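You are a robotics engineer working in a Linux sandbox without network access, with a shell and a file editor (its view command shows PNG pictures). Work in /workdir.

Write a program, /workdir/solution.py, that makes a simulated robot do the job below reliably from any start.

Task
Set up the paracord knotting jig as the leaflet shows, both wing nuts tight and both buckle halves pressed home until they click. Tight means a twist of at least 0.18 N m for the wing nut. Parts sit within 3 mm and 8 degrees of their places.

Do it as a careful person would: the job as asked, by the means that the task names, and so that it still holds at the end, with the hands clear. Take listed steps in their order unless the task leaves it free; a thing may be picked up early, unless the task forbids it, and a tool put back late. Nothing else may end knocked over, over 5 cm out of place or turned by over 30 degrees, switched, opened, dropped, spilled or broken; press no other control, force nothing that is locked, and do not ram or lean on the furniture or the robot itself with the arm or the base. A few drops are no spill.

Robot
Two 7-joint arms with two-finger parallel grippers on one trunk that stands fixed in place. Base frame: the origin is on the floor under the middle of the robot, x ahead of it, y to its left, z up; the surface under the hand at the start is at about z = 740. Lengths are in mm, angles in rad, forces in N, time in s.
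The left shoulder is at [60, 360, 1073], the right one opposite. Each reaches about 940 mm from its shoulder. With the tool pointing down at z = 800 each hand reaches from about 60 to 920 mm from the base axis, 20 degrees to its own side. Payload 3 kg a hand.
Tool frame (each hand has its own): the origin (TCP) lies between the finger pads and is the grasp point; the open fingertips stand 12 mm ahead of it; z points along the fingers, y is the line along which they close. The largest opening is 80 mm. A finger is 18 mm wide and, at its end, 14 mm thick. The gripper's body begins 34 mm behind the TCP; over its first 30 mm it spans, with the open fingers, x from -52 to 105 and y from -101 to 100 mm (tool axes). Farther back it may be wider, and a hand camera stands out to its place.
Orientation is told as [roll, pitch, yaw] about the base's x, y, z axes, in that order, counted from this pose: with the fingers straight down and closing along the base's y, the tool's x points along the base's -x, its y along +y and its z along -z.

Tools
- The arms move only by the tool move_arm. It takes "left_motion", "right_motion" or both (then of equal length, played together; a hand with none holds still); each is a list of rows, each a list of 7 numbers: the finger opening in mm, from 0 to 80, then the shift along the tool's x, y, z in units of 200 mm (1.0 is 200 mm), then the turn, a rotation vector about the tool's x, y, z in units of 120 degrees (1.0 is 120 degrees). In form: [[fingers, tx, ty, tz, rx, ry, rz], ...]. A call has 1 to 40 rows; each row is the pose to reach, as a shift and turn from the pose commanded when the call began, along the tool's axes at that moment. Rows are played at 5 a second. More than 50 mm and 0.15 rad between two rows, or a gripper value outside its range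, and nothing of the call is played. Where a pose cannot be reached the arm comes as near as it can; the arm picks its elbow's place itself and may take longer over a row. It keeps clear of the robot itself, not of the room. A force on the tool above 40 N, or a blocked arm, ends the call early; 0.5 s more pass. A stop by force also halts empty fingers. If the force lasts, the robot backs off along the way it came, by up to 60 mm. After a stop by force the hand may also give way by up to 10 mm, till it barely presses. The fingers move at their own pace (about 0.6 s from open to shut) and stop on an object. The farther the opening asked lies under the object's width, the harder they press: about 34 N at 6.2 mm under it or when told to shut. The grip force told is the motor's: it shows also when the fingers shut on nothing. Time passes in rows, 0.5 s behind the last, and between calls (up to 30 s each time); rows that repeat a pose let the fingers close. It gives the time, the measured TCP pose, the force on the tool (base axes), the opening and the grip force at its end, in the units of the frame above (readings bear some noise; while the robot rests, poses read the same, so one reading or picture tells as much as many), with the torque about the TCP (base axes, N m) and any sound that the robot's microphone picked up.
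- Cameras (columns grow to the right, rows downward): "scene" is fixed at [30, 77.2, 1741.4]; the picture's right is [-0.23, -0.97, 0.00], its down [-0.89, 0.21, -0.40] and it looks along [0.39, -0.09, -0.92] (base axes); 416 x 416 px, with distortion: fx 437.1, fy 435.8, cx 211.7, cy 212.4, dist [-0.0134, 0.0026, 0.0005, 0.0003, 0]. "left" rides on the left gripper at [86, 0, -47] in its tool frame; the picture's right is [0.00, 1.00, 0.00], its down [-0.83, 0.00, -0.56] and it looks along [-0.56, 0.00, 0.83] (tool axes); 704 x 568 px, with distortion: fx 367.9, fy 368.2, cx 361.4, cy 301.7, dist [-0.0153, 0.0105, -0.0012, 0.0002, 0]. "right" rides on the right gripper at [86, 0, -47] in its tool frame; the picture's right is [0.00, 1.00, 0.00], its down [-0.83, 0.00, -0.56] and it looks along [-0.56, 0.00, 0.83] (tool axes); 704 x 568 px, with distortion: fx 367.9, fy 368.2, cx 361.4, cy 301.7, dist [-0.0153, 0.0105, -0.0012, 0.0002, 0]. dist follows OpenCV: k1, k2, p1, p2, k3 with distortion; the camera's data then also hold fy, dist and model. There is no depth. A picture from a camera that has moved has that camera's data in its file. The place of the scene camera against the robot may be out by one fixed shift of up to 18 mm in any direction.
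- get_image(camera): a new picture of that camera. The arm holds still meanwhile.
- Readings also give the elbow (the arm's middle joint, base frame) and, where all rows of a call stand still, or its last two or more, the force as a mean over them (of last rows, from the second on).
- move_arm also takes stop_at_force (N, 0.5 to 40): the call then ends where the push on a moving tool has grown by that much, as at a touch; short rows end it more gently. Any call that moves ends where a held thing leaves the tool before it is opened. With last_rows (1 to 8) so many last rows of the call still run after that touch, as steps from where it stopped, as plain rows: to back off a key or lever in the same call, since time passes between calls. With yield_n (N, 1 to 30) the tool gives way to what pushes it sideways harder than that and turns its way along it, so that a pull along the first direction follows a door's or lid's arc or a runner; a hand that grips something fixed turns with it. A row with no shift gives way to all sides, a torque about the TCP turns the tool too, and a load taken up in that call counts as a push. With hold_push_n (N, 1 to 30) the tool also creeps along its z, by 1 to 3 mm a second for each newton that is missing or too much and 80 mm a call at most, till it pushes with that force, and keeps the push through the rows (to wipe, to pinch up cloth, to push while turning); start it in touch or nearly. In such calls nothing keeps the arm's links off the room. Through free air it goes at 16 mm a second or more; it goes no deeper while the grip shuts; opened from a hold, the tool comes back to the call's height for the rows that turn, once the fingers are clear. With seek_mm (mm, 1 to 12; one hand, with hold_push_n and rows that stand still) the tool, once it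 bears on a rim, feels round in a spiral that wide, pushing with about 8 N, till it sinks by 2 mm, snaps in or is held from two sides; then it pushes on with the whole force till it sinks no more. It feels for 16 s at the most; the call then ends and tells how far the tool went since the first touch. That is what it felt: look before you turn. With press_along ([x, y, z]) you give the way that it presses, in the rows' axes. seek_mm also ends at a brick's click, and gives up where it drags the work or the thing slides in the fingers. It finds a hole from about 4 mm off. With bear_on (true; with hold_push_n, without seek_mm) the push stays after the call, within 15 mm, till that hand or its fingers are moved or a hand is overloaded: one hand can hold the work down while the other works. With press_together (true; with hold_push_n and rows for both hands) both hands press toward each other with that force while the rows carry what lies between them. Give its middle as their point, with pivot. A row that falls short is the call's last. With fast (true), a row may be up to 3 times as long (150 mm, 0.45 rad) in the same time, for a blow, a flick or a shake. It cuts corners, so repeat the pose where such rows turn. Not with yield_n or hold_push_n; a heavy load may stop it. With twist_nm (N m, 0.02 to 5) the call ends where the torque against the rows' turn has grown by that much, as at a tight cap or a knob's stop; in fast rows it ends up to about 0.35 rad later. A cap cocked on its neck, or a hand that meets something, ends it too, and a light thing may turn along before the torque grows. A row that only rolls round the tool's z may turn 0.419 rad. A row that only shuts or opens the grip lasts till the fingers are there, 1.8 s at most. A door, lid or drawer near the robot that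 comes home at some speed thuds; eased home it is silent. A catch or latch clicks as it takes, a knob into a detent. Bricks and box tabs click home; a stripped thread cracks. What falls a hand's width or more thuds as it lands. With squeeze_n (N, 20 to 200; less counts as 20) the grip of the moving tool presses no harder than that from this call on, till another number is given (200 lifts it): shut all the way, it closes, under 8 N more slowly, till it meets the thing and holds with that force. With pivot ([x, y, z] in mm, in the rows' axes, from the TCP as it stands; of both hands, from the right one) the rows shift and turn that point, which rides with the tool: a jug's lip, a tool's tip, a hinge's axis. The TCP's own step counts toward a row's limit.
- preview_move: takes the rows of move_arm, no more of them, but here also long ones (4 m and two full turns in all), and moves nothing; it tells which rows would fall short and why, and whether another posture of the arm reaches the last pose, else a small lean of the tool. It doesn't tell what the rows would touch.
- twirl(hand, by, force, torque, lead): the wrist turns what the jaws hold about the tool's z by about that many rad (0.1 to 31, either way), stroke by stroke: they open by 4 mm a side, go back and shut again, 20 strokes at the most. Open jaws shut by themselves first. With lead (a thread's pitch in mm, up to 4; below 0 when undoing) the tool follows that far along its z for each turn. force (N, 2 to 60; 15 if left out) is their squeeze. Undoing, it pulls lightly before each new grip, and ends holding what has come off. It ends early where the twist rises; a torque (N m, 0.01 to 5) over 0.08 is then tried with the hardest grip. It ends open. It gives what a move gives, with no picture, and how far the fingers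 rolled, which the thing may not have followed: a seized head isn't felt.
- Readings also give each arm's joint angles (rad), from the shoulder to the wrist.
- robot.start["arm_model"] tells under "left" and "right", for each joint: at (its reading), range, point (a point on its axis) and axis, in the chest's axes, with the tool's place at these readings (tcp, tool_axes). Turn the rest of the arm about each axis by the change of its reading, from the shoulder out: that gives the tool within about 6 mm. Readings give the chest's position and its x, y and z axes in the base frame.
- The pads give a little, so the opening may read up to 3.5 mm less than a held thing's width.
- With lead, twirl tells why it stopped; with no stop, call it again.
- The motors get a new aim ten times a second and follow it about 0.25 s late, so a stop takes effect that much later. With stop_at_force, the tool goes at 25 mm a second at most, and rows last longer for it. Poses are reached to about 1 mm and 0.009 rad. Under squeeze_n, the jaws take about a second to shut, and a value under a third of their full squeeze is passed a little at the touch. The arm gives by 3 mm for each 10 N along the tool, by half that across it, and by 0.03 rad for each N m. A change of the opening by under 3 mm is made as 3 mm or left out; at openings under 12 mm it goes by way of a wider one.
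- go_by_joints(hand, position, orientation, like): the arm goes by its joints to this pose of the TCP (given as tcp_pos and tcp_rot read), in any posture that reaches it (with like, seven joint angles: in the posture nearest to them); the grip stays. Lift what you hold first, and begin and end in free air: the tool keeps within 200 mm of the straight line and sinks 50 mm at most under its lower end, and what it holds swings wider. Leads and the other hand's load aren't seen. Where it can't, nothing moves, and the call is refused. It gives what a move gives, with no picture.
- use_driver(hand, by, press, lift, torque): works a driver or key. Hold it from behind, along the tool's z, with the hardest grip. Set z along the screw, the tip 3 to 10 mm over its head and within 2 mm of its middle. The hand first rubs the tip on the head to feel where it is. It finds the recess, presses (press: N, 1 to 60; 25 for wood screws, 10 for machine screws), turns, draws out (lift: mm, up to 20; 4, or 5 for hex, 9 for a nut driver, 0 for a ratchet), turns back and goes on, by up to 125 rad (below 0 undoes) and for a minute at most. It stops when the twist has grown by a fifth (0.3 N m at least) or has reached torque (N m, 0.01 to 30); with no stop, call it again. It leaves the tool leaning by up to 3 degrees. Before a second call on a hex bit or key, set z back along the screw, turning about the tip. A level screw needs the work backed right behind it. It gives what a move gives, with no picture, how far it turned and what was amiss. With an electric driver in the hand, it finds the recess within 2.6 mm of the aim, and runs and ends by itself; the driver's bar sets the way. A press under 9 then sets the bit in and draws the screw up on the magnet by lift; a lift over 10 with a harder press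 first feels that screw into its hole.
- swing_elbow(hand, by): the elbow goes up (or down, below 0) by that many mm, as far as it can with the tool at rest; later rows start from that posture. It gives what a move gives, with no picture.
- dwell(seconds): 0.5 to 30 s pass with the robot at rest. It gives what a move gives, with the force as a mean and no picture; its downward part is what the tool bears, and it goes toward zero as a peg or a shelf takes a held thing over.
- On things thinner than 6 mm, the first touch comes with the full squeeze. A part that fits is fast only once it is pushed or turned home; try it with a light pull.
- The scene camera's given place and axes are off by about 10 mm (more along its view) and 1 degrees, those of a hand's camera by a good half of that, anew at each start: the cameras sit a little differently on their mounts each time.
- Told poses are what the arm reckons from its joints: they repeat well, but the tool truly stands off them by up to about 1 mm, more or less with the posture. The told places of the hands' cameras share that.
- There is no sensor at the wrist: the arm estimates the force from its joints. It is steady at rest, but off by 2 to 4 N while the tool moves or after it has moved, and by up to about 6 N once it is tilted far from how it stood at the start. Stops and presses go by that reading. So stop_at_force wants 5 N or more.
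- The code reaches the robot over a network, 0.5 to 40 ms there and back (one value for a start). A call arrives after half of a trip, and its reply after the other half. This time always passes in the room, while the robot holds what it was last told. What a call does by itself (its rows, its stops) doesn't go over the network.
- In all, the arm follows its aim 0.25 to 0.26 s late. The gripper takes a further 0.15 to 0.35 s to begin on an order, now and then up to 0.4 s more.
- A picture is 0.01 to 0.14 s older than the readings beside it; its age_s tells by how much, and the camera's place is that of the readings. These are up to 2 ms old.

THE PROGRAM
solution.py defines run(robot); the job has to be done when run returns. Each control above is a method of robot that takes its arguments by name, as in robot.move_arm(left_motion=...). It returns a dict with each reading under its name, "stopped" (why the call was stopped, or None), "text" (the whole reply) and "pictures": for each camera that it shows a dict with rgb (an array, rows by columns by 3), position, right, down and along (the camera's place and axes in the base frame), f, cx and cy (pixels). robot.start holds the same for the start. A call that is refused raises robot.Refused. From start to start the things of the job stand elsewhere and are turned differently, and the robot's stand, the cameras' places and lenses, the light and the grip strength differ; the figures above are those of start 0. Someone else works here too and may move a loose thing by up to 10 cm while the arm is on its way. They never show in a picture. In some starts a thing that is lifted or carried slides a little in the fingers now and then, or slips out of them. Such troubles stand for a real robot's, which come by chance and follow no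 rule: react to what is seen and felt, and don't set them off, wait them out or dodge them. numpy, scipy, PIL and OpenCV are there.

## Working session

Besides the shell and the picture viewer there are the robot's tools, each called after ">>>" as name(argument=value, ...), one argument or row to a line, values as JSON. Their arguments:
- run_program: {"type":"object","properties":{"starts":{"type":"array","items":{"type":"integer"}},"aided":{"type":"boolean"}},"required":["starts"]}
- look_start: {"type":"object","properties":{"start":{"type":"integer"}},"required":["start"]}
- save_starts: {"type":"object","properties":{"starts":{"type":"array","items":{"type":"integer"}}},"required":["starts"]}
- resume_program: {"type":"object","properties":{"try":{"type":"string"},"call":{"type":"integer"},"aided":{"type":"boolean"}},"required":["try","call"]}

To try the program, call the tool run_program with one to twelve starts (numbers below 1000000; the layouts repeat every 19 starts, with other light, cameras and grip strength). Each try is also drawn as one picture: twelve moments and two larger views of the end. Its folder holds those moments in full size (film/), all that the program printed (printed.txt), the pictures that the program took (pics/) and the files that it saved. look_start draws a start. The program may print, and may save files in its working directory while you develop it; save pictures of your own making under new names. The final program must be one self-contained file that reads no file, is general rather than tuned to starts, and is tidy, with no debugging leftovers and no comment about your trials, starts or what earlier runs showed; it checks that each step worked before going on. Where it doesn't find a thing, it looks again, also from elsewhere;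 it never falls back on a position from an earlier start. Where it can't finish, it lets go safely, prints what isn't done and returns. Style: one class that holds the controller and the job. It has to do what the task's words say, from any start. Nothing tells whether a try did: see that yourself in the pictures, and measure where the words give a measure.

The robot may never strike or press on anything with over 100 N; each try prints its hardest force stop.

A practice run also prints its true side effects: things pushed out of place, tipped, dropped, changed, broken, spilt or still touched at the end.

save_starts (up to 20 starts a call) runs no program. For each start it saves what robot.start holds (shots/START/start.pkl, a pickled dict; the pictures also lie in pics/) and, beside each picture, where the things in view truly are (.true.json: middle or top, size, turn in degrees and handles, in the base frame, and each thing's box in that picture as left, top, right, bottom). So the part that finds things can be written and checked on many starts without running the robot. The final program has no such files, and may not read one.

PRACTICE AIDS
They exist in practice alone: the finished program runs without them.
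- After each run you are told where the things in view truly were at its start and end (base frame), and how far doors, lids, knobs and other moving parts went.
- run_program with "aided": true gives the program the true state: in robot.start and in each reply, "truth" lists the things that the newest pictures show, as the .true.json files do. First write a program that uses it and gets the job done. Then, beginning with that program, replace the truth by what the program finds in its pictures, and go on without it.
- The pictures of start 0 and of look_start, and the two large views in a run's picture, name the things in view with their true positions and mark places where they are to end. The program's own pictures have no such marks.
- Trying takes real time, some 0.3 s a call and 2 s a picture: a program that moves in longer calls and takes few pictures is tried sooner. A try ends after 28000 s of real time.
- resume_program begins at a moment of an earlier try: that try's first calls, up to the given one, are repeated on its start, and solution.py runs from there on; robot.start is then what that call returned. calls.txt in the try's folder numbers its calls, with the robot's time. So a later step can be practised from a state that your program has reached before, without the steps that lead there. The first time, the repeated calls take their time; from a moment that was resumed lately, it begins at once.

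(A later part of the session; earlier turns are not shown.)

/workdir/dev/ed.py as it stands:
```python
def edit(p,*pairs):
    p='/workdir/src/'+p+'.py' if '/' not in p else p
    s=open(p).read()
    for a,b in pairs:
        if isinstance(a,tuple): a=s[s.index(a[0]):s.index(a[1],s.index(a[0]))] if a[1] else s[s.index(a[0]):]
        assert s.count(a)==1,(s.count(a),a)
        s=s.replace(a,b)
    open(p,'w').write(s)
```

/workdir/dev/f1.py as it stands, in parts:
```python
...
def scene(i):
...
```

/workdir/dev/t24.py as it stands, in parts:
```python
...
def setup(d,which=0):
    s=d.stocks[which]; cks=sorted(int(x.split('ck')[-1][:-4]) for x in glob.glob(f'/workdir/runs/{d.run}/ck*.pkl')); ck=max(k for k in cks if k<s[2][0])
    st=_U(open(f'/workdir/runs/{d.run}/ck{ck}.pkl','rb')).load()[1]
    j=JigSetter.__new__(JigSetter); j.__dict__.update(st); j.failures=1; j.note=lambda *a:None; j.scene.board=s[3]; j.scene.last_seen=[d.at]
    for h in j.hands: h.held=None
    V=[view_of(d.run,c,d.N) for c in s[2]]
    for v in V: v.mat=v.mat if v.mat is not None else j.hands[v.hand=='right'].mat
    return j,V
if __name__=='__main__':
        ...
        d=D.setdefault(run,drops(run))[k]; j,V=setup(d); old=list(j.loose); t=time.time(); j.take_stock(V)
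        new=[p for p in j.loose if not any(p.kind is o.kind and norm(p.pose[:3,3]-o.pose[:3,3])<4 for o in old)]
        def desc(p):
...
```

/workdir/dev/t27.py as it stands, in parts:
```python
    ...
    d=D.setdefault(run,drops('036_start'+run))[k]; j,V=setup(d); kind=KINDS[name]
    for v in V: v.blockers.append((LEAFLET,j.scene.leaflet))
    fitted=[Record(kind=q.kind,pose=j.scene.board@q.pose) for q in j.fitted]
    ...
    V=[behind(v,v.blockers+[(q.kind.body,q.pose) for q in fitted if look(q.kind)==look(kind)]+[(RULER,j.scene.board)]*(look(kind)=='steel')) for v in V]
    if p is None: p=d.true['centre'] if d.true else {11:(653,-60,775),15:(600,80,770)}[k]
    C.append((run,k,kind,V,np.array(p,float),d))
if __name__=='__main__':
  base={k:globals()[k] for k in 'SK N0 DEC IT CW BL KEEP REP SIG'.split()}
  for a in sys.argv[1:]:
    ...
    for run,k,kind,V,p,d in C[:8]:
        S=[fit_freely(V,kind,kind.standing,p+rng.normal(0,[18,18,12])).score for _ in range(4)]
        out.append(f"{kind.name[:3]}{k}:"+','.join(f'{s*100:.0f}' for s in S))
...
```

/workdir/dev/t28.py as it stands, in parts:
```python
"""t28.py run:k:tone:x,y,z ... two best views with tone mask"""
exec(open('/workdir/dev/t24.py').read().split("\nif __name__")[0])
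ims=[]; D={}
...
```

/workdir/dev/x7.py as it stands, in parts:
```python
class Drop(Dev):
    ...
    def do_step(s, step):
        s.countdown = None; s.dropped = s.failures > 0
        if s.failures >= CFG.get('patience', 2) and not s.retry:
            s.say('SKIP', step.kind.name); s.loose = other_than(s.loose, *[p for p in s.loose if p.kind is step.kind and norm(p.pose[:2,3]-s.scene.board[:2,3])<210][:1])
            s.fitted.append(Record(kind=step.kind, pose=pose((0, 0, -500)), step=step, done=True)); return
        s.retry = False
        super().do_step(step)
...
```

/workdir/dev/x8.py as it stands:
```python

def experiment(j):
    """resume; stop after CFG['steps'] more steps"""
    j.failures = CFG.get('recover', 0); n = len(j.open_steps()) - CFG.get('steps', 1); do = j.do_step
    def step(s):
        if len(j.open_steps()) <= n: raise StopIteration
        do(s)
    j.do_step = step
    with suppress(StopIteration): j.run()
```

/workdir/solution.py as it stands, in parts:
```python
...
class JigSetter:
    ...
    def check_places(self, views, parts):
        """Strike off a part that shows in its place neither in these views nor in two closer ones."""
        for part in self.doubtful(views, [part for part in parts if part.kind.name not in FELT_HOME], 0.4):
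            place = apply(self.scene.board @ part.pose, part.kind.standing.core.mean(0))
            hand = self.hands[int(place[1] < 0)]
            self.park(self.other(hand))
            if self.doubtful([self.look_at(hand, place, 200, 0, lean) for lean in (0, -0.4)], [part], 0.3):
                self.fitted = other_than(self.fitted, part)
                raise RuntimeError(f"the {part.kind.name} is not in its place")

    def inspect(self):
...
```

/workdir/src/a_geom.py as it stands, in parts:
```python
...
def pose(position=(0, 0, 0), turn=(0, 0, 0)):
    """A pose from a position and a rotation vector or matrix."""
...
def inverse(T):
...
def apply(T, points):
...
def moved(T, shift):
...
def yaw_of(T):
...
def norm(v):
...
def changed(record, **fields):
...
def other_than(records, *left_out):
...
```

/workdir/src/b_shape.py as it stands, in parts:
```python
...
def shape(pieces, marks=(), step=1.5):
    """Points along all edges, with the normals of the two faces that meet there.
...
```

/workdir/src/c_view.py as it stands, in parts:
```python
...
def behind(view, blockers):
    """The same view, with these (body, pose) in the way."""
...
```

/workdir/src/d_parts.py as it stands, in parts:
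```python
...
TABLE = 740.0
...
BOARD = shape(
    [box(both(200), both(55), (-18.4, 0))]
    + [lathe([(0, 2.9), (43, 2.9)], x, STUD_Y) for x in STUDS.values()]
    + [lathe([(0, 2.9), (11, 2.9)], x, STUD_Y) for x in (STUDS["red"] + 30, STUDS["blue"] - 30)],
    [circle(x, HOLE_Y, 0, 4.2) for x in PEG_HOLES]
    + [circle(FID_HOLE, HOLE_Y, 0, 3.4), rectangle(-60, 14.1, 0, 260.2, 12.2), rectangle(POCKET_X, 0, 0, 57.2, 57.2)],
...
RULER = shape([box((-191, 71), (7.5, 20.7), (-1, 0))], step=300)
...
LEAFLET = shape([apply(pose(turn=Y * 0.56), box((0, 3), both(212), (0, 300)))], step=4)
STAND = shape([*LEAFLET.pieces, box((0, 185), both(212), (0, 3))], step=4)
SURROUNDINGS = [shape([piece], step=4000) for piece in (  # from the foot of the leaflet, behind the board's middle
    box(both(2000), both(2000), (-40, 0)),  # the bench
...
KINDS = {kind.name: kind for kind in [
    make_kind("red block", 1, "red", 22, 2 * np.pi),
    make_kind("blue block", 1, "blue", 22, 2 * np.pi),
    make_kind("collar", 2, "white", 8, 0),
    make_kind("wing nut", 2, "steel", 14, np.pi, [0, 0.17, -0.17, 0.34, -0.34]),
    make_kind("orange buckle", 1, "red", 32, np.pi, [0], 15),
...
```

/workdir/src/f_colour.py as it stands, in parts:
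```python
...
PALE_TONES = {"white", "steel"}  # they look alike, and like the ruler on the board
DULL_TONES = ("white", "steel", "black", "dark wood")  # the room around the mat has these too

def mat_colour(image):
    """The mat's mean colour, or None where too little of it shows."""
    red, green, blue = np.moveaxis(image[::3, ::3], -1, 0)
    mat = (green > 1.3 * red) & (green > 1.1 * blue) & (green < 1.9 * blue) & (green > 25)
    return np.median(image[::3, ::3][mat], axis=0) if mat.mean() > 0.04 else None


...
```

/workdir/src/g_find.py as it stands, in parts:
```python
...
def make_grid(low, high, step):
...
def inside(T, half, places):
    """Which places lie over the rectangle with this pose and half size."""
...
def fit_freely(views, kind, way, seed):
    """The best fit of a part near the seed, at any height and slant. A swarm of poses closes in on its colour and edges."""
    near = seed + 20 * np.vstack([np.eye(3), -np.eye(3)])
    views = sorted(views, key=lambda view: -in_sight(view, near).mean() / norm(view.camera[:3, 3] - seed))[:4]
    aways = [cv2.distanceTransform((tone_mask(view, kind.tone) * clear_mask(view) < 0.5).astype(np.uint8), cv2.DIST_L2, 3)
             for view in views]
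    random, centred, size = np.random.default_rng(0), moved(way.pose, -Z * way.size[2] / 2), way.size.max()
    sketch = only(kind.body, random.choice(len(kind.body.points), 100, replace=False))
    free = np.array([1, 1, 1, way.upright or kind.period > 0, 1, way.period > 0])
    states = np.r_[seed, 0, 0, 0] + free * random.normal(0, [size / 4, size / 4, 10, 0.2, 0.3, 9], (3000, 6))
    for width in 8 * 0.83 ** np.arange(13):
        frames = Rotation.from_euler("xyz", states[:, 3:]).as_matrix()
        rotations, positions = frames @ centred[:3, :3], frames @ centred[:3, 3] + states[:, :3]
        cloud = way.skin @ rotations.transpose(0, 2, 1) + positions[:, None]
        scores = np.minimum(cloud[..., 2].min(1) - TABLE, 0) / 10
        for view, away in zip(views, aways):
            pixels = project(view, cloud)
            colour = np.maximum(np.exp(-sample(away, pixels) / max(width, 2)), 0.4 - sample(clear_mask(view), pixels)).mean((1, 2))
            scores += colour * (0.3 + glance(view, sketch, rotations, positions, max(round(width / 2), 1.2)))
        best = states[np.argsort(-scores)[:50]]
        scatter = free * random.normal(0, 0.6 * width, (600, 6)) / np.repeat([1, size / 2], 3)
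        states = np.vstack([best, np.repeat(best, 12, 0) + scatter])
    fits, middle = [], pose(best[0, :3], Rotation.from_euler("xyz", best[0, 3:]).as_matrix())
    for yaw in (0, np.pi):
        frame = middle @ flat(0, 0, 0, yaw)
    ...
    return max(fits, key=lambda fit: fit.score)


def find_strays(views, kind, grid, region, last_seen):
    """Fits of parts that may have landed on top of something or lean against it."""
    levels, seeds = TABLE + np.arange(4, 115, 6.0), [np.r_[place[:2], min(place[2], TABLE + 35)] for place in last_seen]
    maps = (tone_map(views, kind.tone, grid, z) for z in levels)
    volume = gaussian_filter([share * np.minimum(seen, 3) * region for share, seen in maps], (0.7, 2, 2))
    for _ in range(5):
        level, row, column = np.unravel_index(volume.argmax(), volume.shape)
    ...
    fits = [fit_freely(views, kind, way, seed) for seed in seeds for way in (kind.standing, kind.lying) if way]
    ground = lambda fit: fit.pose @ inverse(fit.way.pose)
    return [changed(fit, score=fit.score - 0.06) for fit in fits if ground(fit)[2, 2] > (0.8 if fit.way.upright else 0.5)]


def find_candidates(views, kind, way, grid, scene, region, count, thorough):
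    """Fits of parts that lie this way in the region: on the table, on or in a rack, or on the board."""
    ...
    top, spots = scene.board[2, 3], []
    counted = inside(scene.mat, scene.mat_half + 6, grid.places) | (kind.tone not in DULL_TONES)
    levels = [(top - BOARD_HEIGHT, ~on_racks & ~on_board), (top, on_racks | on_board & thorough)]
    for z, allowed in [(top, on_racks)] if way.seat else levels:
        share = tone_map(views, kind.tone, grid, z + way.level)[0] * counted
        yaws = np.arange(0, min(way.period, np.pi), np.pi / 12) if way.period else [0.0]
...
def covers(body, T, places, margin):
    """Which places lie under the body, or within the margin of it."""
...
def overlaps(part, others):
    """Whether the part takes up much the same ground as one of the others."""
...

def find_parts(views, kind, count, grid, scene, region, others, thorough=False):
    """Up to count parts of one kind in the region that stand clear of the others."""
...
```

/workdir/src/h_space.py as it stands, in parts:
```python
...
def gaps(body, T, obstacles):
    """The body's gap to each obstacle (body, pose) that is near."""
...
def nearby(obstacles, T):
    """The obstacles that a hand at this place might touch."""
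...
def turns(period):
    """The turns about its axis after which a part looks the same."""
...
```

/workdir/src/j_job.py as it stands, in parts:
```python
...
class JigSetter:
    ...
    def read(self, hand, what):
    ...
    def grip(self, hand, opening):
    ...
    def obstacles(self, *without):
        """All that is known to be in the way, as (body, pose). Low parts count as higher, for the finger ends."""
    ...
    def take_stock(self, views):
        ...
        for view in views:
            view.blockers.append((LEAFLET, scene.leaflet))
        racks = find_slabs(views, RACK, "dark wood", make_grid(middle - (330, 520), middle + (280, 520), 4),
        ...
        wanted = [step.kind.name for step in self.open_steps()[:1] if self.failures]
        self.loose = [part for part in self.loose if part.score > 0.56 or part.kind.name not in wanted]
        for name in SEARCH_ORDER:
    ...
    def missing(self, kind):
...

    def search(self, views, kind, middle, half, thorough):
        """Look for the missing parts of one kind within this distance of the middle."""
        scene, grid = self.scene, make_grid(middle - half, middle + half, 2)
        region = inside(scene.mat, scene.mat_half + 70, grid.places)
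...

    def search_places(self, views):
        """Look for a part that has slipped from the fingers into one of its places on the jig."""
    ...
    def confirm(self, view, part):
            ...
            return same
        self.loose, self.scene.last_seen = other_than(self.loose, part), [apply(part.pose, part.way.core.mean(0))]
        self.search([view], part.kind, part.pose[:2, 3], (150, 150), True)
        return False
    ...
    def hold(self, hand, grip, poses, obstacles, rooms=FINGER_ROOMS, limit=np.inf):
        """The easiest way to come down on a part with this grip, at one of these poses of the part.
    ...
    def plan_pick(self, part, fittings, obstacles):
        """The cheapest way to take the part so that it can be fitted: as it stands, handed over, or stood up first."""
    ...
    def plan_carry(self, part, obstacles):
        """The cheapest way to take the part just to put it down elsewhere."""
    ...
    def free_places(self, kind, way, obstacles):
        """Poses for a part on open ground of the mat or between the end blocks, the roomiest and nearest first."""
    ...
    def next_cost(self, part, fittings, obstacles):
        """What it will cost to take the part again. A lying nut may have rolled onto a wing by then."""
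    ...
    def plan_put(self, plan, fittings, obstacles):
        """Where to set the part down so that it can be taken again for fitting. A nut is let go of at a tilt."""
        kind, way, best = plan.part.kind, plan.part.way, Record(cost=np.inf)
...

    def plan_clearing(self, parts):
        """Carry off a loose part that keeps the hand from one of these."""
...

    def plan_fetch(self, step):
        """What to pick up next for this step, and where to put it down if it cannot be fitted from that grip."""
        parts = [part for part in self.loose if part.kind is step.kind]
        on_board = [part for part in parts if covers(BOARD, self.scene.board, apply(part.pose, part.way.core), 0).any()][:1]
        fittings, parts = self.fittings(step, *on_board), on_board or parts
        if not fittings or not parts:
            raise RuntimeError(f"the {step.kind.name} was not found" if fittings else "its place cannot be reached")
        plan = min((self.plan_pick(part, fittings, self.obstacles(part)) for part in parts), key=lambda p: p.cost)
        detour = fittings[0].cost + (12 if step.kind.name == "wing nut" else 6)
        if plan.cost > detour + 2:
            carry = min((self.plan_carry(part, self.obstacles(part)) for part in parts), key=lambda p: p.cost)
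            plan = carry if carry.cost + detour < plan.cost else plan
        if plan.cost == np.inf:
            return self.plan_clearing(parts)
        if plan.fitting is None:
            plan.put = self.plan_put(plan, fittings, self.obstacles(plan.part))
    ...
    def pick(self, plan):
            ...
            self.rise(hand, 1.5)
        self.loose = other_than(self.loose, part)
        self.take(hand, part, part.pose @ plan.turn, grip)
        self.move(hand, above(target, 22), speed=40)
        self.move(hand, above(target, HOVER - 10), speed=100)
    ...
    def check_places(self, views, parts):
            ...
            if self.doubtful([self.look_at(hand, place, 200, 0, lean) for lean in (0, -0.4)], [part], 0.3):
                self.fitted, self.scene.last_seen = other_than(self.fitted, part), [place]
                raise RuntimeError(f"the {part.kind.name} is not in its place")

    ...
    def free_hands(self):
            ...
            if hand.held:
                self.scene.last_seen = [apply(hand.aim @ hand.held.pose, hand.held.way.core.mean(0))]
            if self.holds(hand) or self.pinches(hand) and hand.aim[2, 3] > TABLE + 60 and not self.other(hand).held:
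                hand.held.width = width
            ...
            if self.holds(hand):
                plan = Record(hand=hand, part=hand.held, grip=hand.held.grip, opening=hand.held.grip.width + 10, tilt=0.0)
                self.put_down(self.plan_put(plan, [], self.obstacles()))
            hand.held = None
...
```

View /workdir/dev/v/a.png

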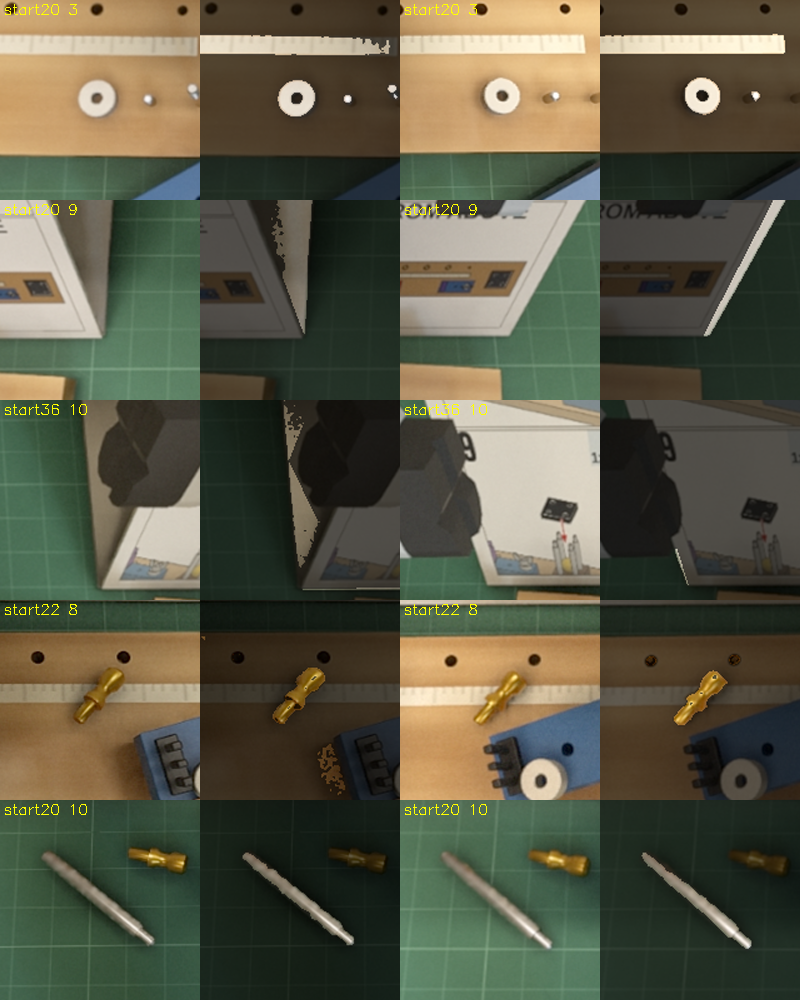

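```bash
cd /workdir; export OMP_NUM_THREADS=1 OPENBLAS_NUM_THREADS=1; cat > /tmp/e6.py <<'E'
exec(open('/workdir/dev/ed.py').read())
edit('d_parts',
('''SURROUNDINGS = [''','''STAND_COVER = shape([piece * (1, 1.03, 1) for piece in STAND.pieces], step=400)
SURROUNDINGS = ['''))
edit('f_colour',
('''def mat_colour(image):''','''def alike(kind, other):
    return kind.tone == other.tone or {kind.tone, other.tone} <= PALE_TONES


def mat_colour(image):'''))
edit('g_find',
(('''def find_strays(''','''    maps = (tone_map'''),
'''def find_strays(views, kind, grid, region, last_seen, others):
    """Fits of parts that may have landed on top of something or lean against it."""
    others = [other for other in others if alike(kind, other.kind)]
    region = clear_of(others, grid, region)
    levels, seeds = TABLE + np.arange(4, 125, 6.0), [np.r_[place[:2], min(place[2], TABLE + 35)] for place in last_seen]
'''),
(('''    ground = lambda fit''','''def find_candidates'''),
'''    level = lambda fit: (fit.pose @ inverse(fit.way.pose))[2, 2] > (0.8 if fit.way.upright else 0.5)
    return [changed(fit, score=fit.score - 0.06) for fit in fits if level(fit) and not overlaps(fit, others)]


'''),
(('''def find_parts(''',None),
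'''def clear_of(parts, grid, region):
    """The region without the ground that these parts take up."""
    for part in parts:
        region = region & ~covers(part.kind.body, part.pose, grid.places, 3)
    return region


def distinct(fits, least):
    """The best of the fits that reach this score, without those that show the same part again."""
    chosen = []
    for fit in sorted(fits, key=lambda fit: -fit.score):
        if fit.score > least and not overlaps(fit, chosen):
            chosen.append(fit)
    return chosen


def find_parts(views, kind, count, grid, scene, region, others, thorough):
    """Fits of parts of one kind that lie flat in the region, clear of the others; count of them are wanted."""
    region, fits = clear_of(others, grid, region), []
    for way in kind.rests:
        found = find_candidates(views, kind, way, grid, scene, region, count + 2 + 4 * thorough, thorough)
        fits += [fit for fit in found if not overlaps(fit, others)]
        if len(distinct(fits, 0.5)) >= count and way.seat and not thorough:
            break
    return fits


'''))
edit('j_job',
('''view.blockers.append((LEAFLET, scene.leaflet))''','''view.blockers.append((STAND_COVER, scene.leaflet))'''),
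('''if part.score > 0.56 or part.kind.name not in wanted]''','''if part.kind.name not in wanted or part.score > 0.56 or part.way.seat]'''),
(('''        scene, grid = self.scene, make_grid(middle - half''','''    def search_places'''),
'''        scene, count, grid = self.scene, self.missing(kind), make_grid(middle - half, middle + half, 2)
        if not count:
            return
        region = inside(scene.mat, scene.mat_half + 70, grid.places)
        region &= ~inside(scene.leaflet @ pose((90, 0, 0)), (90, 212), grid.places)
        fitted = [changed(part, pose=scene.board @ part.pose) for part in self.fitted]
        covered = [(part.kind.body, part.pose) for part in fitted if alike(kind, part.kind)]
        covered += [(RULER, scene.board)] * (kind.tone in PALE_TONES)
        views = [behind(view, view.blockers + covered) for view in views]
        fits = find_parts(views, kind, count, grid, scene, region, self.loose + fitted, thorough)
        if thorough:
            strays = find_strays(views, kind, grid, region, scene.last_seen, self.loose + fitted)
            fits += [fit for fit in strays if gaps(kind.body, fit.pose, self.obstacles()).min() < 6]  # none floats
        self.loose += distinct(fits, 0.33 if thorough else 0.36)[:count]

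'''),
(('''        parts = [part for part in self.loose if part.kind is step.kind]
''','''        plan = min((self.plan_pick(part, fittings'''),
'''        parts = [part for part in self.loose if part.kind is step.kind]
        if not parts:
            raise RuntimeError(f"the {step.kind.name} was not found")
        on_board = [part for part in parts if covers(BOARD, self.scene.board, apply(part.pose, part.way.core), 0).any()]
        fittings, parts = self.fittings(step, *on_board[:1]), on_board[:1] or parts
        for part in [] if fittings else self.loose:  # a loose part may keep the hand from the place
            if not fittings and self.fittings(step, part):
                if part.kind is not step.kind:
                    return self.plan_removal(part)
                fittings, parts = self.fittings(step, part), [part]
        if not fittings:
            raise RuntimeError(f"the place of the {step.kind.name} cannot be reached")
'''),
(('''    def plan_clearing(self, parts):''','''    def plan_fetch'''),
'''    def plan_removal(self, part):
        """Carry a part that is in the way to open ground."""
        plan = self.plan_carry(part, self.obstacles(part))
        if plan.cost == np.inf:
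            raise RuntimeError(f"the {part.kind.name} is in the way and cannot be reached")
        return changed(plan, put=self.plan_put(plan, [], self.obstacles()))

    def plan_clearing(self, parts):
        """Carry off a loose part that keeps the hand from one of these."""
        for part, other in product(parts, other_than(self.loose, *parts)):
            near = norm((other.pose - part.pose)[:2, 3]) < 170 and not other.way.seat
            if near and self.plan_carry(part, self.obstacles(part, other)).cost < np.inf:
                with suppress(RuntimeError):
                    return self.plan_removal(other)
        raise RuntimeError(f"the {parts[0].kind.name} cannot be reached")

'''),
(('''        """Where to set the part down so that''','''    def plan_removal'''),
'''        """Where to set the part down so that it can be taken again for fitting."""
        kind, way, best = plan.part.kind, plan.part.way, Record(cost=np.inf)
        way = kind.standing if plan.tilt or way.upright else kind.lying if way.rolled else way
        spins, room = turns(2 * np.pi if way.period else 0), plan.opening - plan.grip.width
        places = self.free_places(kind, way, obstacles)[:3000]
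        for let_go in let_go_poses(plan, way):
            for count, T in enumerate(places):
                put = self.hold(plan.hand, plan.grip, T @ spins @ let_go, nearby(obstacles, T), [room], best.cost - 2)
                if put.cost < np.inf:
                    put.part = Record(kind=kind, way=way, pose=T)
                    put.cost += self.next_cost(put.part, fittings, obstacles) if fittings else 0
                    best = min(best, put, key=lambda option: option.cost)
                if best.cost < 8 + count / 40:
                    break
            if best.cost < np.inf:
                return best
        raise RuntimeError(f"there is no place to put the {kind.name} down")

'''),
('''                plan = Record(hand=hand, part=hand.held, grip=hand.held.grip, opening=hand.held.grip.width + 10, tilt=0.0)
''','''                part, grip = changed(hand.held, pose=hand.aim @ hand.held.pose), hand.held.grip
                plan = Record(hand=hand, part=part, grip=grip, opening=grip.width + 10, tilt=0.0)
'''))
open('/workdir/src/i_steps.py','a').write('''def let_go_poses(plan, way):
    """How to hold a part that is let go of, against its pose at rest: level or else as it lay; a nut that is stood up at a tilt."""
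    if plan.tilt:
        return [pose(Z * 7 * np.sin(plan.tilt), Y * plan.tilt)]
    ground = plan.part.pose @ inverse(plan.part.way.pose)
    askew = pose(turn=-Z * yaw_of(ground)) @ pose(turn=ground[:3, :3]) @ plan.part.way.pose
    askew = moved(askew, -Z * apply(askew, plan.part.kind.body.sparse)[:, 2].min())
    return [np.eye(4), inverse(way.pose) @ askew]


''')
edit('/workdir/dev/t24.py',("    for h in j.hands: h.held=None\n","    for h in j.hands: h.held=None\n    for p in j.fitted:\n        if p.pose[2,3]<-400: p.pose=pose((0,2000,-500)) if p.kind.name not in ('red block','blue block','rod block') else p.pose@pose((0,0,0))\n"))
E
python /tmp/e6.py; python - <<'E'
s=open('/workdir/dev/t24.py').read()
s=s.replace("if p.pose[2,3]<-400: p.pose=pose((0,2000,-500)) if p.kind.name not in ('red block','blue block','rod block') else p.pose@pose((0,0,0))","if p.pose[2,3]<-400: p.pose=pose((0,2000,-500)) if p.kind.name!='rod block' else p.step.place")
open('/workdir/dev/t24.py','w').write(s)
s=open('/workdir/dev/x7.py').read()
s=s.replace("pose=pose((0, 0, -500))","pose=pose((0, 2000, -500))")
open('/workdir/dev/x7.py','w').write(s)
E
(timeout 570 python dev/t24.py A 20:1,3,9,10,12,15 > /tmp/A.txt 2>&1 & timeout 570 python dev/t24.py B 22:8,11 36:10,13,15,16 > /tmp/B.txt 2>&1; wait); cat /tmp/A.txt /tmp/B.txt | sed 's/  */ /g; s/\.0,/,/g; s/\. / /g' | cut -c1-260
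```

```text
start20 1 blue block ([426, 83, 771.0], 9) -> ['blue block 0.57 [426 84 770.] tilt 9 U'] | blu [425 80.] cost 1.3 carry 59
start20 3 collar ([500, 124, 764.0], 180) -> ['collar 0.52 [500 124 765.] tilt 0 U'] | col [500 124.] cost 2.0 fit 55
start20 9 rod ([529, 401, 799.0], 21) -> ['rod 0.37 [778 -69 745.] tilt 90 L'] | rod [532 434.] cost 0.8 fit 49
start20 10 rod ([398, 219, 745.0], 90) -> ['peg 0.55 [425 180 747.] tilt 90 L', 'rod 0.40 [399 220 745.] tilt 90 L'] | rod [533 434.] cost 0.9 fit 53
start20 12 peg ([499, 405, 780.0], 0) -> ['peg 0.65 [500 405 781.] tilt 0 U'] | peg [500 405.] cost 4.2 fit 41
start20 15 fid None -> ['fid 0.57 [593 71 773.] tilt 105 L'] | fid [631 70.] cost 1.5 carry 31
start22 8 peg ([618, -61, 767.0], 89) -> ['fid 0.72 [ 698 -422 785.] tilt 0 U', 'peg 0.60 [618 -60 767.] tilt 90 L'] | peg [603 -47.] cost 4.1 fit 38
start22 11 fid None -> ['fid 0.60 [ 647 -105 779.] tilt 58 L'] | fid [ 648 -139.] cost 12.4 carry 39
start36 10 rod ([489, 345, 765.0], 90) -> ['rod 0.42 [489 343 766.] tilt 90 L', 'rod 0.33 [479 331 794.] tilt 0 U'] | rod [481 282.] cost 1.3 fit 63
start36 13 peg ([551, 15, 766.0], 0) -> ['peg 0.56 [550 15 767.] tilt 0 U'] | peg [550 15.] cost 4.7 fit 12
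start36 15 peg ([483, 221, 780.0], 0) -> ['peg 0.59 [483 221 780.] tilt 1 U'] | peg [483 220.] cost 3.1 fit 41
start36 16 peg ([570, 177, 780.0], 0) -> ['peg 0.52 [569 177 781.] tilt 0 U'] | peg [569 177.] cost 2.8 fit 6
```

```bash
cd /workdir; export OMP_NUM_THREADS=1 OPENBLAS_NUM_THREADS=1; sed -i 's/new=\[p for p in j.loose if not any/new=[p for p in j.loose if p.kind.name==d.kind=="rod" or not any/' dev/t24.py; (python dev/t26.py 20:9 > /tmp/A.txt; python dev/t24.py A 20:9 >> /tmp/A.txt) & python dev/t24.py B 36:10 > /tmp/B.txt; wait; cat /tmp/A.txt /tmp/B.txt | sed 's/  */ /g; s/\.0,/,/g; s/\. / /g' | cut -c1-360; python dev/t28.py 20:9:steel:529,401,800 36:10:steel:500,320,790
```

```text
start20 9 rod ([529, 401, 799.0], 21) missing 0
 [532 386 775.] -> [533 434 802.] U tilt 0 score 0.61 back 0.61 t 2.8
 [532 386 775.] -> [532 411 798.] L tilt 54 score 0.32 back 0.30 t 2.0
 [228 -22 744.] -> [225 -24 788.] U tilt 29 score 0.25 back 0.25 t 2.4
 [228 -22 744.] -> [212 -34 761.] L tilt 3 score 0.33 back 0.33 t 1.9
 [250 -44 792.] -> [226 -30 789.] U tilt 28 score 0.25 back 0.25 t 1.3
 [250 -44 792.] -> [221 -11 778.] L tilt 55 score 0.24 back 0.24 t 1.3
 [244 196 774.] -> [225 181 787.] U tilt 35 score 0.26 back 0.26 t 1.2
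 [244 196 774.] -> [215 183 768.] L tilt 44 score 0.32 back 0.32 t 1.3
 [210 2 744.] -> [225 -34 788.] U tilt 28 score 0.26 back 0.26 t 1.7
 [210 2 744.] -> [215 -16 767.] L tilt 34 score 0.30 back 0.30 t 1.5
 [218 180 756.] -> [225 181 789.] U tilt 34 score 0.26 back 0.26 t 1.5
 [218 180 756.] -> [216 184 770.] L tilt 44 score 0.31 back 0.31 t 1.3
start20 9 rod ([529, 401, 799.0], 21) -> ['rod 0.74 [532 434 793.] tilt 0 U', 'rod 0.73 [482 386 793.] tilt 0 U', 'rod 0.65 [483 434 793.] tilt 0 U', 'rod 0.37 [778 -69 745.] tilt 90 L'] | rod [532 434.] cost 0.8 fit 45
start36 10 rod ([489, 345, 765.0], 90) -> ['rod 0.57 [481 282 794.] tilt 0 U', 'rod 0.42 [489 343 766.] tilt 90 L', 'rod 0.33 [479 331 794.] tilt 0 U'] | rod [481 282.] cost 1.3 fit 53
```

View /workdir/dev/v/a.png

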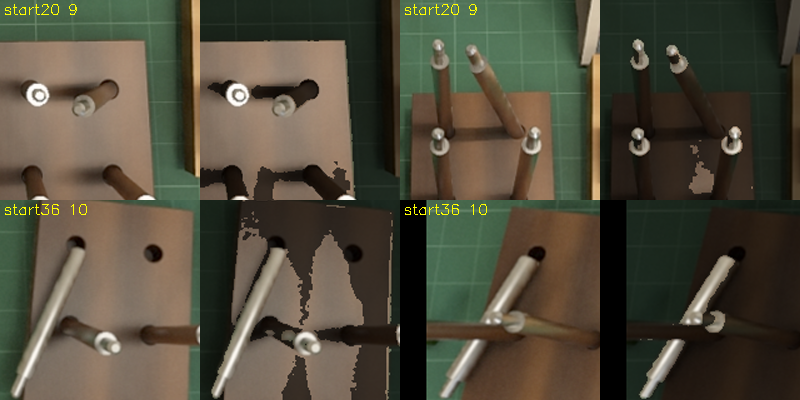

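```bash
cd /workdir; export OMP_NUM_THREADS=1 OPENBLAS_NUM_THREADS=1; cat > /tmp/e7.py <<'E'
exec(open('/workdir/dev/ed.py').read())
edit('g_find',
('''def find_strays(views, kind, grid, region, last_seen, others):''','''def find_strays(views, kind, grid, scene, region, others):'''),
('''    region = clear_of(others, grid, region)
    levels, seeds = TABLE + np.arange(4, 125, 6.0), [np.r_[place[:2], min(place[2], TABLE + 35)] for place in last_seen]
''','''    views = [behind(view, view.blockers + [(other.kind.body, other.pose) for other in others]) for view in views]
    region = clear_of(others, grid, region & telling(kind, grid, scene))
    levels, seeds = TABLE + np.arange(4, 125, 6.0), [np.r_[place[:2], min(place[2], TABLE + 35)] for place in scene.last_seen]
'''),
('''def find_strays(''','''def telling(kind, grid, scene):
    """Where the kind's tone means something."""
    return inside(scene.mat, scene.mat_half + 6, grid.places) | (kind.tone not in DULL_TONES)


def find_strays('''),
('''    counted = inside(scene.mat, scene.mat_half + 6, grid.places) | (kind.tone not in DULL_TONES)
''',''),
('''z + way.level)[0] * counted''','''z + way.level)[0] * telling(kind, grid, scene)'''))
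edit('j_job',('''grid, region, scene.last_seen, self.loose + fitted)''','''grid, scene, region, self.loose + fitted)'''))
E
python /tmp/e7.py; (python dev/t26.py 20:9 > /tmp/A.txt) & python dev/t24.py B 20:9 > /tmp/B.txt; wait; cat /tmp/A.txt /tmp/B.txt | sed 's/  */ /g; s/\.0,/,/g; s/\. / /g' | cut -c1-360
```

```text
start20 9 rod ([529, 401, 799.0], 21) missing 0
 [532 386 775.] -> [541 404 792.] U tilt 21 score 0.35 back 0.34 t 1.8
 [532 386 775.] -> [524 406 785.] L tilt 40 score 0.12 back 0.12 t 1.3
 [266 -36 810.] -> [226 -31 788.] U tilt 28 score 0.25 back 0.25 t 1.6
 [266 -36 810.] -> [238 -6 811.] L tilt 37 score 0.19 back 0.19 t 1.3
 [412 24 744.] -> [391 43 795.] U tilt 32 score 0.17 back 0.14 t 1.4
 [412 24 744.] -> [424 37 745.] L tilt 2 score 0.14 back 0.12 t 1.7
 [498 124 768.] -> [485 124 794.] U tilt 26 score 0.23 back 0.21 t 1.4
 [498 124 768.] -> [517 146 763.] L tilt 11 score 0.14 back 0.13 t 1.4
 [ 464 -188 744.] -> [ 478 -187 782.] U tilt 44 score 0.12 back 0.12 t 1.5
 [ 464 -188 744.] -> [ 428 -212 753.] L tilt 0 score 0.15 back 0.15 t 1.3
 [264 -6 804.] -> [225 -30 788.] U tilt 28 score 0.25 back 0.25 t 1.3
 [264 -6 804.] -> [229 -17 795.] L tilt 37 score 0.22 back 0.22 t 1.2
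start20 9 rod ([529, 401, 799.0], 21) -> ['rod 0.74 [532 434 793.] tilt 0 U', 'rod 0.73 [482 386 793.] tilt 0 U', 'rod 0.65 [483 434 793.] tilt 0 U', 'rod 0.37 [778 -69 745.] tilt 90 L'] | rod [532 434.] cost 0.8 fit 46
```

```bash
cd /workdir; export OMP_NUM_THREADS=1 OPENBLAS_NUM_THREADS=1; cp src/g_find.py /tmp/g_find.py; python - <<'E'
exec(open('/workdir/dev/ed.py').read())
edit('g_find',('len(kind.body.points), 100, replace','len(kind.body.points), SK if kind.period else SK2, replace'),('scores += colour * (0.3 + glance','scores += (C0 + colour) * (CW + glance'),('def telling(','SK,SK2,C0,CW=100,100,0,0.3\ndef telling('))
s=open('/workdir/dev/t27.py').read()
s=s.replace("'SK N0 DEC IT CW BL KEEP REP SIG'","'SK SK2 C0 CW'").replace("(LEAFLET,j.scene.leaflet)","(STAND_COVER,j.scene.leaflet)")
s=s.replace("    if p is None:","    if name=='rod': V=[behind(v,v.blockers+[(q.kind.body,q.pose) for q in j.loose if q.kind is kind and norm(q.pose[:2,3]-(532,386))>10]) for v in V]\n    if p is None:")
s=s.replace("C[:8]","C[2:]").replace("kind.standing,p+","kind.lying if kind.name=='fid' else kind.standing,p+").replace("{11:(653,-60,775),15:(600,80,770)}","{11:(647,-105,779),15:(593,71,773)}").replace("range(4)","range(5)").replace("/32","/40")
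open('/workdir/dev/t27.py','w').write(s)
E
python dev/t27.py "pass" "SK2=250" "SK2=250;C0=0.5;CW=0.1" > /tmp/A.txt & python dev/t27.py "C0=0.3;CW=0.2" "SK2=250;C0=0.3;CW=0.2" "SK2=250;C0=0.2;CW=0.05" > /tmp/B.txt; wait; cat /tmp/A.txt /tmp/B.txt
```

```text
pass blu1:66,66,66,66,66 rod7:64,64,63,71,65 rod6:66,66,70,66,66 col3:52,52,52,50,51 peg10:66,66,66,66,66 rod9:24,29,24,35,24 fid11:61,37,66,62,61 fid15:64,64,50,64,60 1.8
SK2=250 blu1:66,66,66,66,66 rod7:64,64,63,71,65 rod6:66,66,70,66,66 col3:50,51,49,48,55 peg10:66,66,66,66,66 rod9:57,29,30,57,29 fid11:62,35,62,44,57 fid15:69,56,67,46,55 2.9
SK2=250;C0=0.5;CW=0.1 blu1:66,66,66,66,66 rod7:64,65,63,20,64 rod6:66,66,70,66,66 col3:48,48,51,49,49 peg10:66,66,66,66,66 rod9:55,56,55,56,56 fid11:62,67,66,34,62 fid15:9,62,13,9,9 3.3
C0=0.3;CW=0.2 blu1:66,66,66,66,66 rod7:64,65,63,71,65 rod6:66,66,70,66,66 col3:50,48,51,49,51 peg10:66,66,65,65,66 rod9:35,35,30,35,30 fid11:61,66,66,60,60 fid15:62,43,45,64,60 1.8
SK2=250;C0=0.3;CW=0.2 blu1:66,66,66,66,66 rod7:64,65,63,71,65 rod6:66,66,70,66,66 col3:49,49,49,49,49 peg10:66,66,66,66,66 rod9:57,57,57,57,57 fid11:62,66,60,66,61 fid15:58,63,68,58,67 3.1
SK2=250;C0=0.2;CW=0.05 blu1:66,66,66,66,66 rod7:64,65,63,71,65 rod6:66,66,70,66,66 col3:51,51,48,51,50 peg10:66,66,66,66,66 rod9:56,56,56,56,56 fid11:62,61,61,64,62 fid15:9,65,68,59,9 3.3
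```

```bash
cd /workdir; export OMP_NUM_THREADS=1 OPENBLAS_NUM_THREADS=1; python - <<'E'
exec(open('/workdir/dev/ed.py').read())
edit('g_find',('SK if kind.period else SK2, replace','100 if kind.period else 250, replace'),('(C0 + colour) * (CW + glance','(0.3 + colour) * (0.2 + glance'),('SK,SK2,C0,CW=100,100,0,0.3\n',''),
('''    levels, seeds = TABLE + np.arange(4, 125, 6.0), [np.r_[place[:2], min(place[2], TABLE + 35)] for place in scene.last_seen]
''','''    seeds = [np.minimum(place, (np.inf, np.inf, TABLE + 35)) for lost, place in scene.last_seen if lost is kind][-3:]
    levels = TABLE + np.arange(4, 125, 6.0)
'''))
edit('j_job',
('''                self.scene.last_seen = [apply(hand.aim @ hand.held.pose, hand.held.way.core.mean(0))]
''','''                self.lose(hand.held.kind, hand.aim @ hand.held.pose)
'''),
('''                self.fitted, self.scene.last_seen = other_than(self.fitted, part), [place]
''','''                self.fitted = other_than(self.fitted, part)
                self.lose(part.kind, self.scene.board @ part.pose)
'''),
('''        self.loose, self.scene.last_seen = other_than(self.loose, part), [apply(part.pose, part.way.core.mean(0))]
''','''        self.loose = other_than(self.loose, part)
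        self.lose(part.kind, part.pose)
'''),
('''    def search(self, views, kind, middle, half, thorough):''','''    def lose(self, kind, T):
        """Remember where a part was last, to search there with care."""
        self.scene.last_seen.append((kind, apply(T, kind.standing.core.mean(0))))

    def search(self, views, kind, middle, half, thorough):'''))
edit('/workdir/dev/t24.py',("j.scene.last_seen=[d.at]","j.scene.last_seen=[(KINDS[d.kind],d.at)]"))
E
cat dev/p1.py | head -30; python dev/build.py dev/x7.py patience=3 seed=1
```

```text
"""offline planner test"""
exec(open('/workdir/dev/lib.py').read())
def job(i):
    sc,ch=pickle.load(open(f'dev/v/F{i}.pkl','rb'))
    j=JigSetter.__new__(JigSetter); j.scene=sc; j.fitted=[]; j.mishaps=[]; j.failures=0
    j.note=lambda *a:None; j.hands=[Record(name=n,side=s,held=None,opening=80,aim=tool_pose((320,s*500,1050))) for n,s in (('left',1),('right',-1))]
    j.loose=[Record(kind=KINDS[n],pose=T,way=KINDS[n].rests[w]) for n,s,T,w in ch]; return j
if __name__=='__main__':
  for i in map(int,sys.argv[1:]):
    j=job(i); t0=time.time(); out=[]
    for st in STEPS:
        o=st.kind.name[:3]+':'
        for _ in range(4):
            try: p=j.plan_fetch(st)
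            except RuntimeError as e: o+='FAIL '+str(e); j.loose=[q for q in j.loose if q is not next(r for r in j.loose if r.kind is st.kind)]; p=None; break
            o+=f"{p.hand.name[0]}{'n'*int(p.opening-p.grip.width<6)}{'' if p.grip.lean==0 else '%+.0f'%(p.grip.lean*100)}"+('(%.0f)'%p.cost if p.cost>8 else '')
            j.loose=[q for q in j.loose if q is not p.part]
            if p.fitting is None: j.loose.append(p.put.part); o+='>' if p.tilt else '>>'; o+='B'*bool(p.put.part.pose[2,3]>755)
            else: break
        j.fitted.append(Record(kind=st.kind,step=st,pose=j.goal(st)@(p.fitting.turn if p and p.fitting else np.eye(4)))); out.append(o)
    print(i,' '.join(out),round(time.time()-t0),flush=True)
2029 lines
```

```bash
cd /workdir; export OMP_NUM_THREADS=1 OPENBLAS_NUM_THREADS=1; (python dev/p1.py 0 1 2 3 4 5 6 7 8 9 > /tmp/A.txt 2>&1 & python dev/p1.py 10 11 12 13 14 15 16 17 18 > /tmp/B.txt 2>&1; wait); cat /tmp/A.txt /tmp/B.txt | sed -E 's/ (red|blu|col|ora|pur|rod|bal|spa|peg|fid|win):[lr](\+18|-18)?( |$)/ /g; s/ (red|blu|col|ora|pur|rod|bal|spa|peg|fid|win):[lr](\+18|-18)?( |$)/ /g; s/ (red|blu|col|ora|pur|rod|bal|spa|peg|fid|win):[lr](\+18|-18)?( |$)/ /g' | cut -c1-230
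```

```text
0 win:l+18>l win:l+18>>r+50>r ora:r+20 pur:r-18(10)>>r rod:r+35(9) peg:l 33
1 win:l+35>l win:l+18>>r+50>l ora:r>>r+30 pur:r>>l peg:l peg:l-35 31
2 blu:r>>r win:r+50>l+50>l ora:r+35>>l+30 pur:r>>r peg:l 34
3 red:l>>r win:r+35>l win:l+18>>r+18>r ora:r>>r+30 spa:r 47
4 win:r+18(8)>l win:l>>l-78>r ora:r+30 spa:r 47
5 red:r>>r win:l+50>r win:l-18>>l+50>l ora:r+30 spa:r peg:l-35 peg:l+18(9) 46
6 win:r+35>l win:r+50>r ora:r+20 rod:l+35 fid:r 20
7 win:r+35>r win:l-60>l ora:l+18>>l+30 spa:r peg:l-35 45
8 win:l+18>l win:l>>l+50>l ora:r>>r+30 bal:r-35(13) peg:l-18 45
9 blu:l>>l win:l+50>l win:r-44(10)>l ora:r-18>>r+30 spa:r peg:l-35 peg:ln(11) 31
10 blu:r>>l win:r+35>l win:ln+50(8)>l ora:r>>r+30 spa:r 33
11 win:l+50>l win:l-18>>r+50>r ora:r-35>>r+30 spa:r 34
12 red:l>>l win:r+35>l win:l+35>>r+35>r ora:r+30 spa:r 35
13 blu:l>>r win:r>>r+35>l win:r-52>>l+35>l ora:r+30 spa:r peg:l+18(8) 54
14 win:l+35>r win:l>>r+35>l ora:l+30 pur:r>>r peg:l peg:l+35 45
15 win:r+50>r win:rn-44(15)>l ora:l+30 spa:r+18>>l peg:l(14)>>r 42
16 win:r+50>l win:r>>l+35>r ora:r-70>>r+30 rod:l+35 fid:r 25
17 win:r>>r+35>l win:r(14)>>r+35>r ora:r-18>>r+30 spa:r peg:l-35 37
18 win:l+50>r win:r+50>l ora:r>>r+30 pur:r>>l peg:r peg:l-35 31
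```

```bash
cd /workdir; ls runs | tail -3; tail -5 solution.py | cut -c1-150; grep -n "^CFG" solution.py
```

```text
037_start56
038_start51
039_start51
        try: job.failures = CFG.get('recover', job.failures); job.run()
        except Exception: print('CRASH', traceback.format_exc()[-700:])
    job.save()
    L = open('log.txt').read().splitlines()
    print('\n'.join(L if CFG.get('verbose') else [l[:130] for l in L if l.startswith('CRASH') or 'SKIP' in l or 'leant' in l][:9] + [f'{job.robot.n} c
1912:CFG={'patience': 3, 'seed': 1}
```

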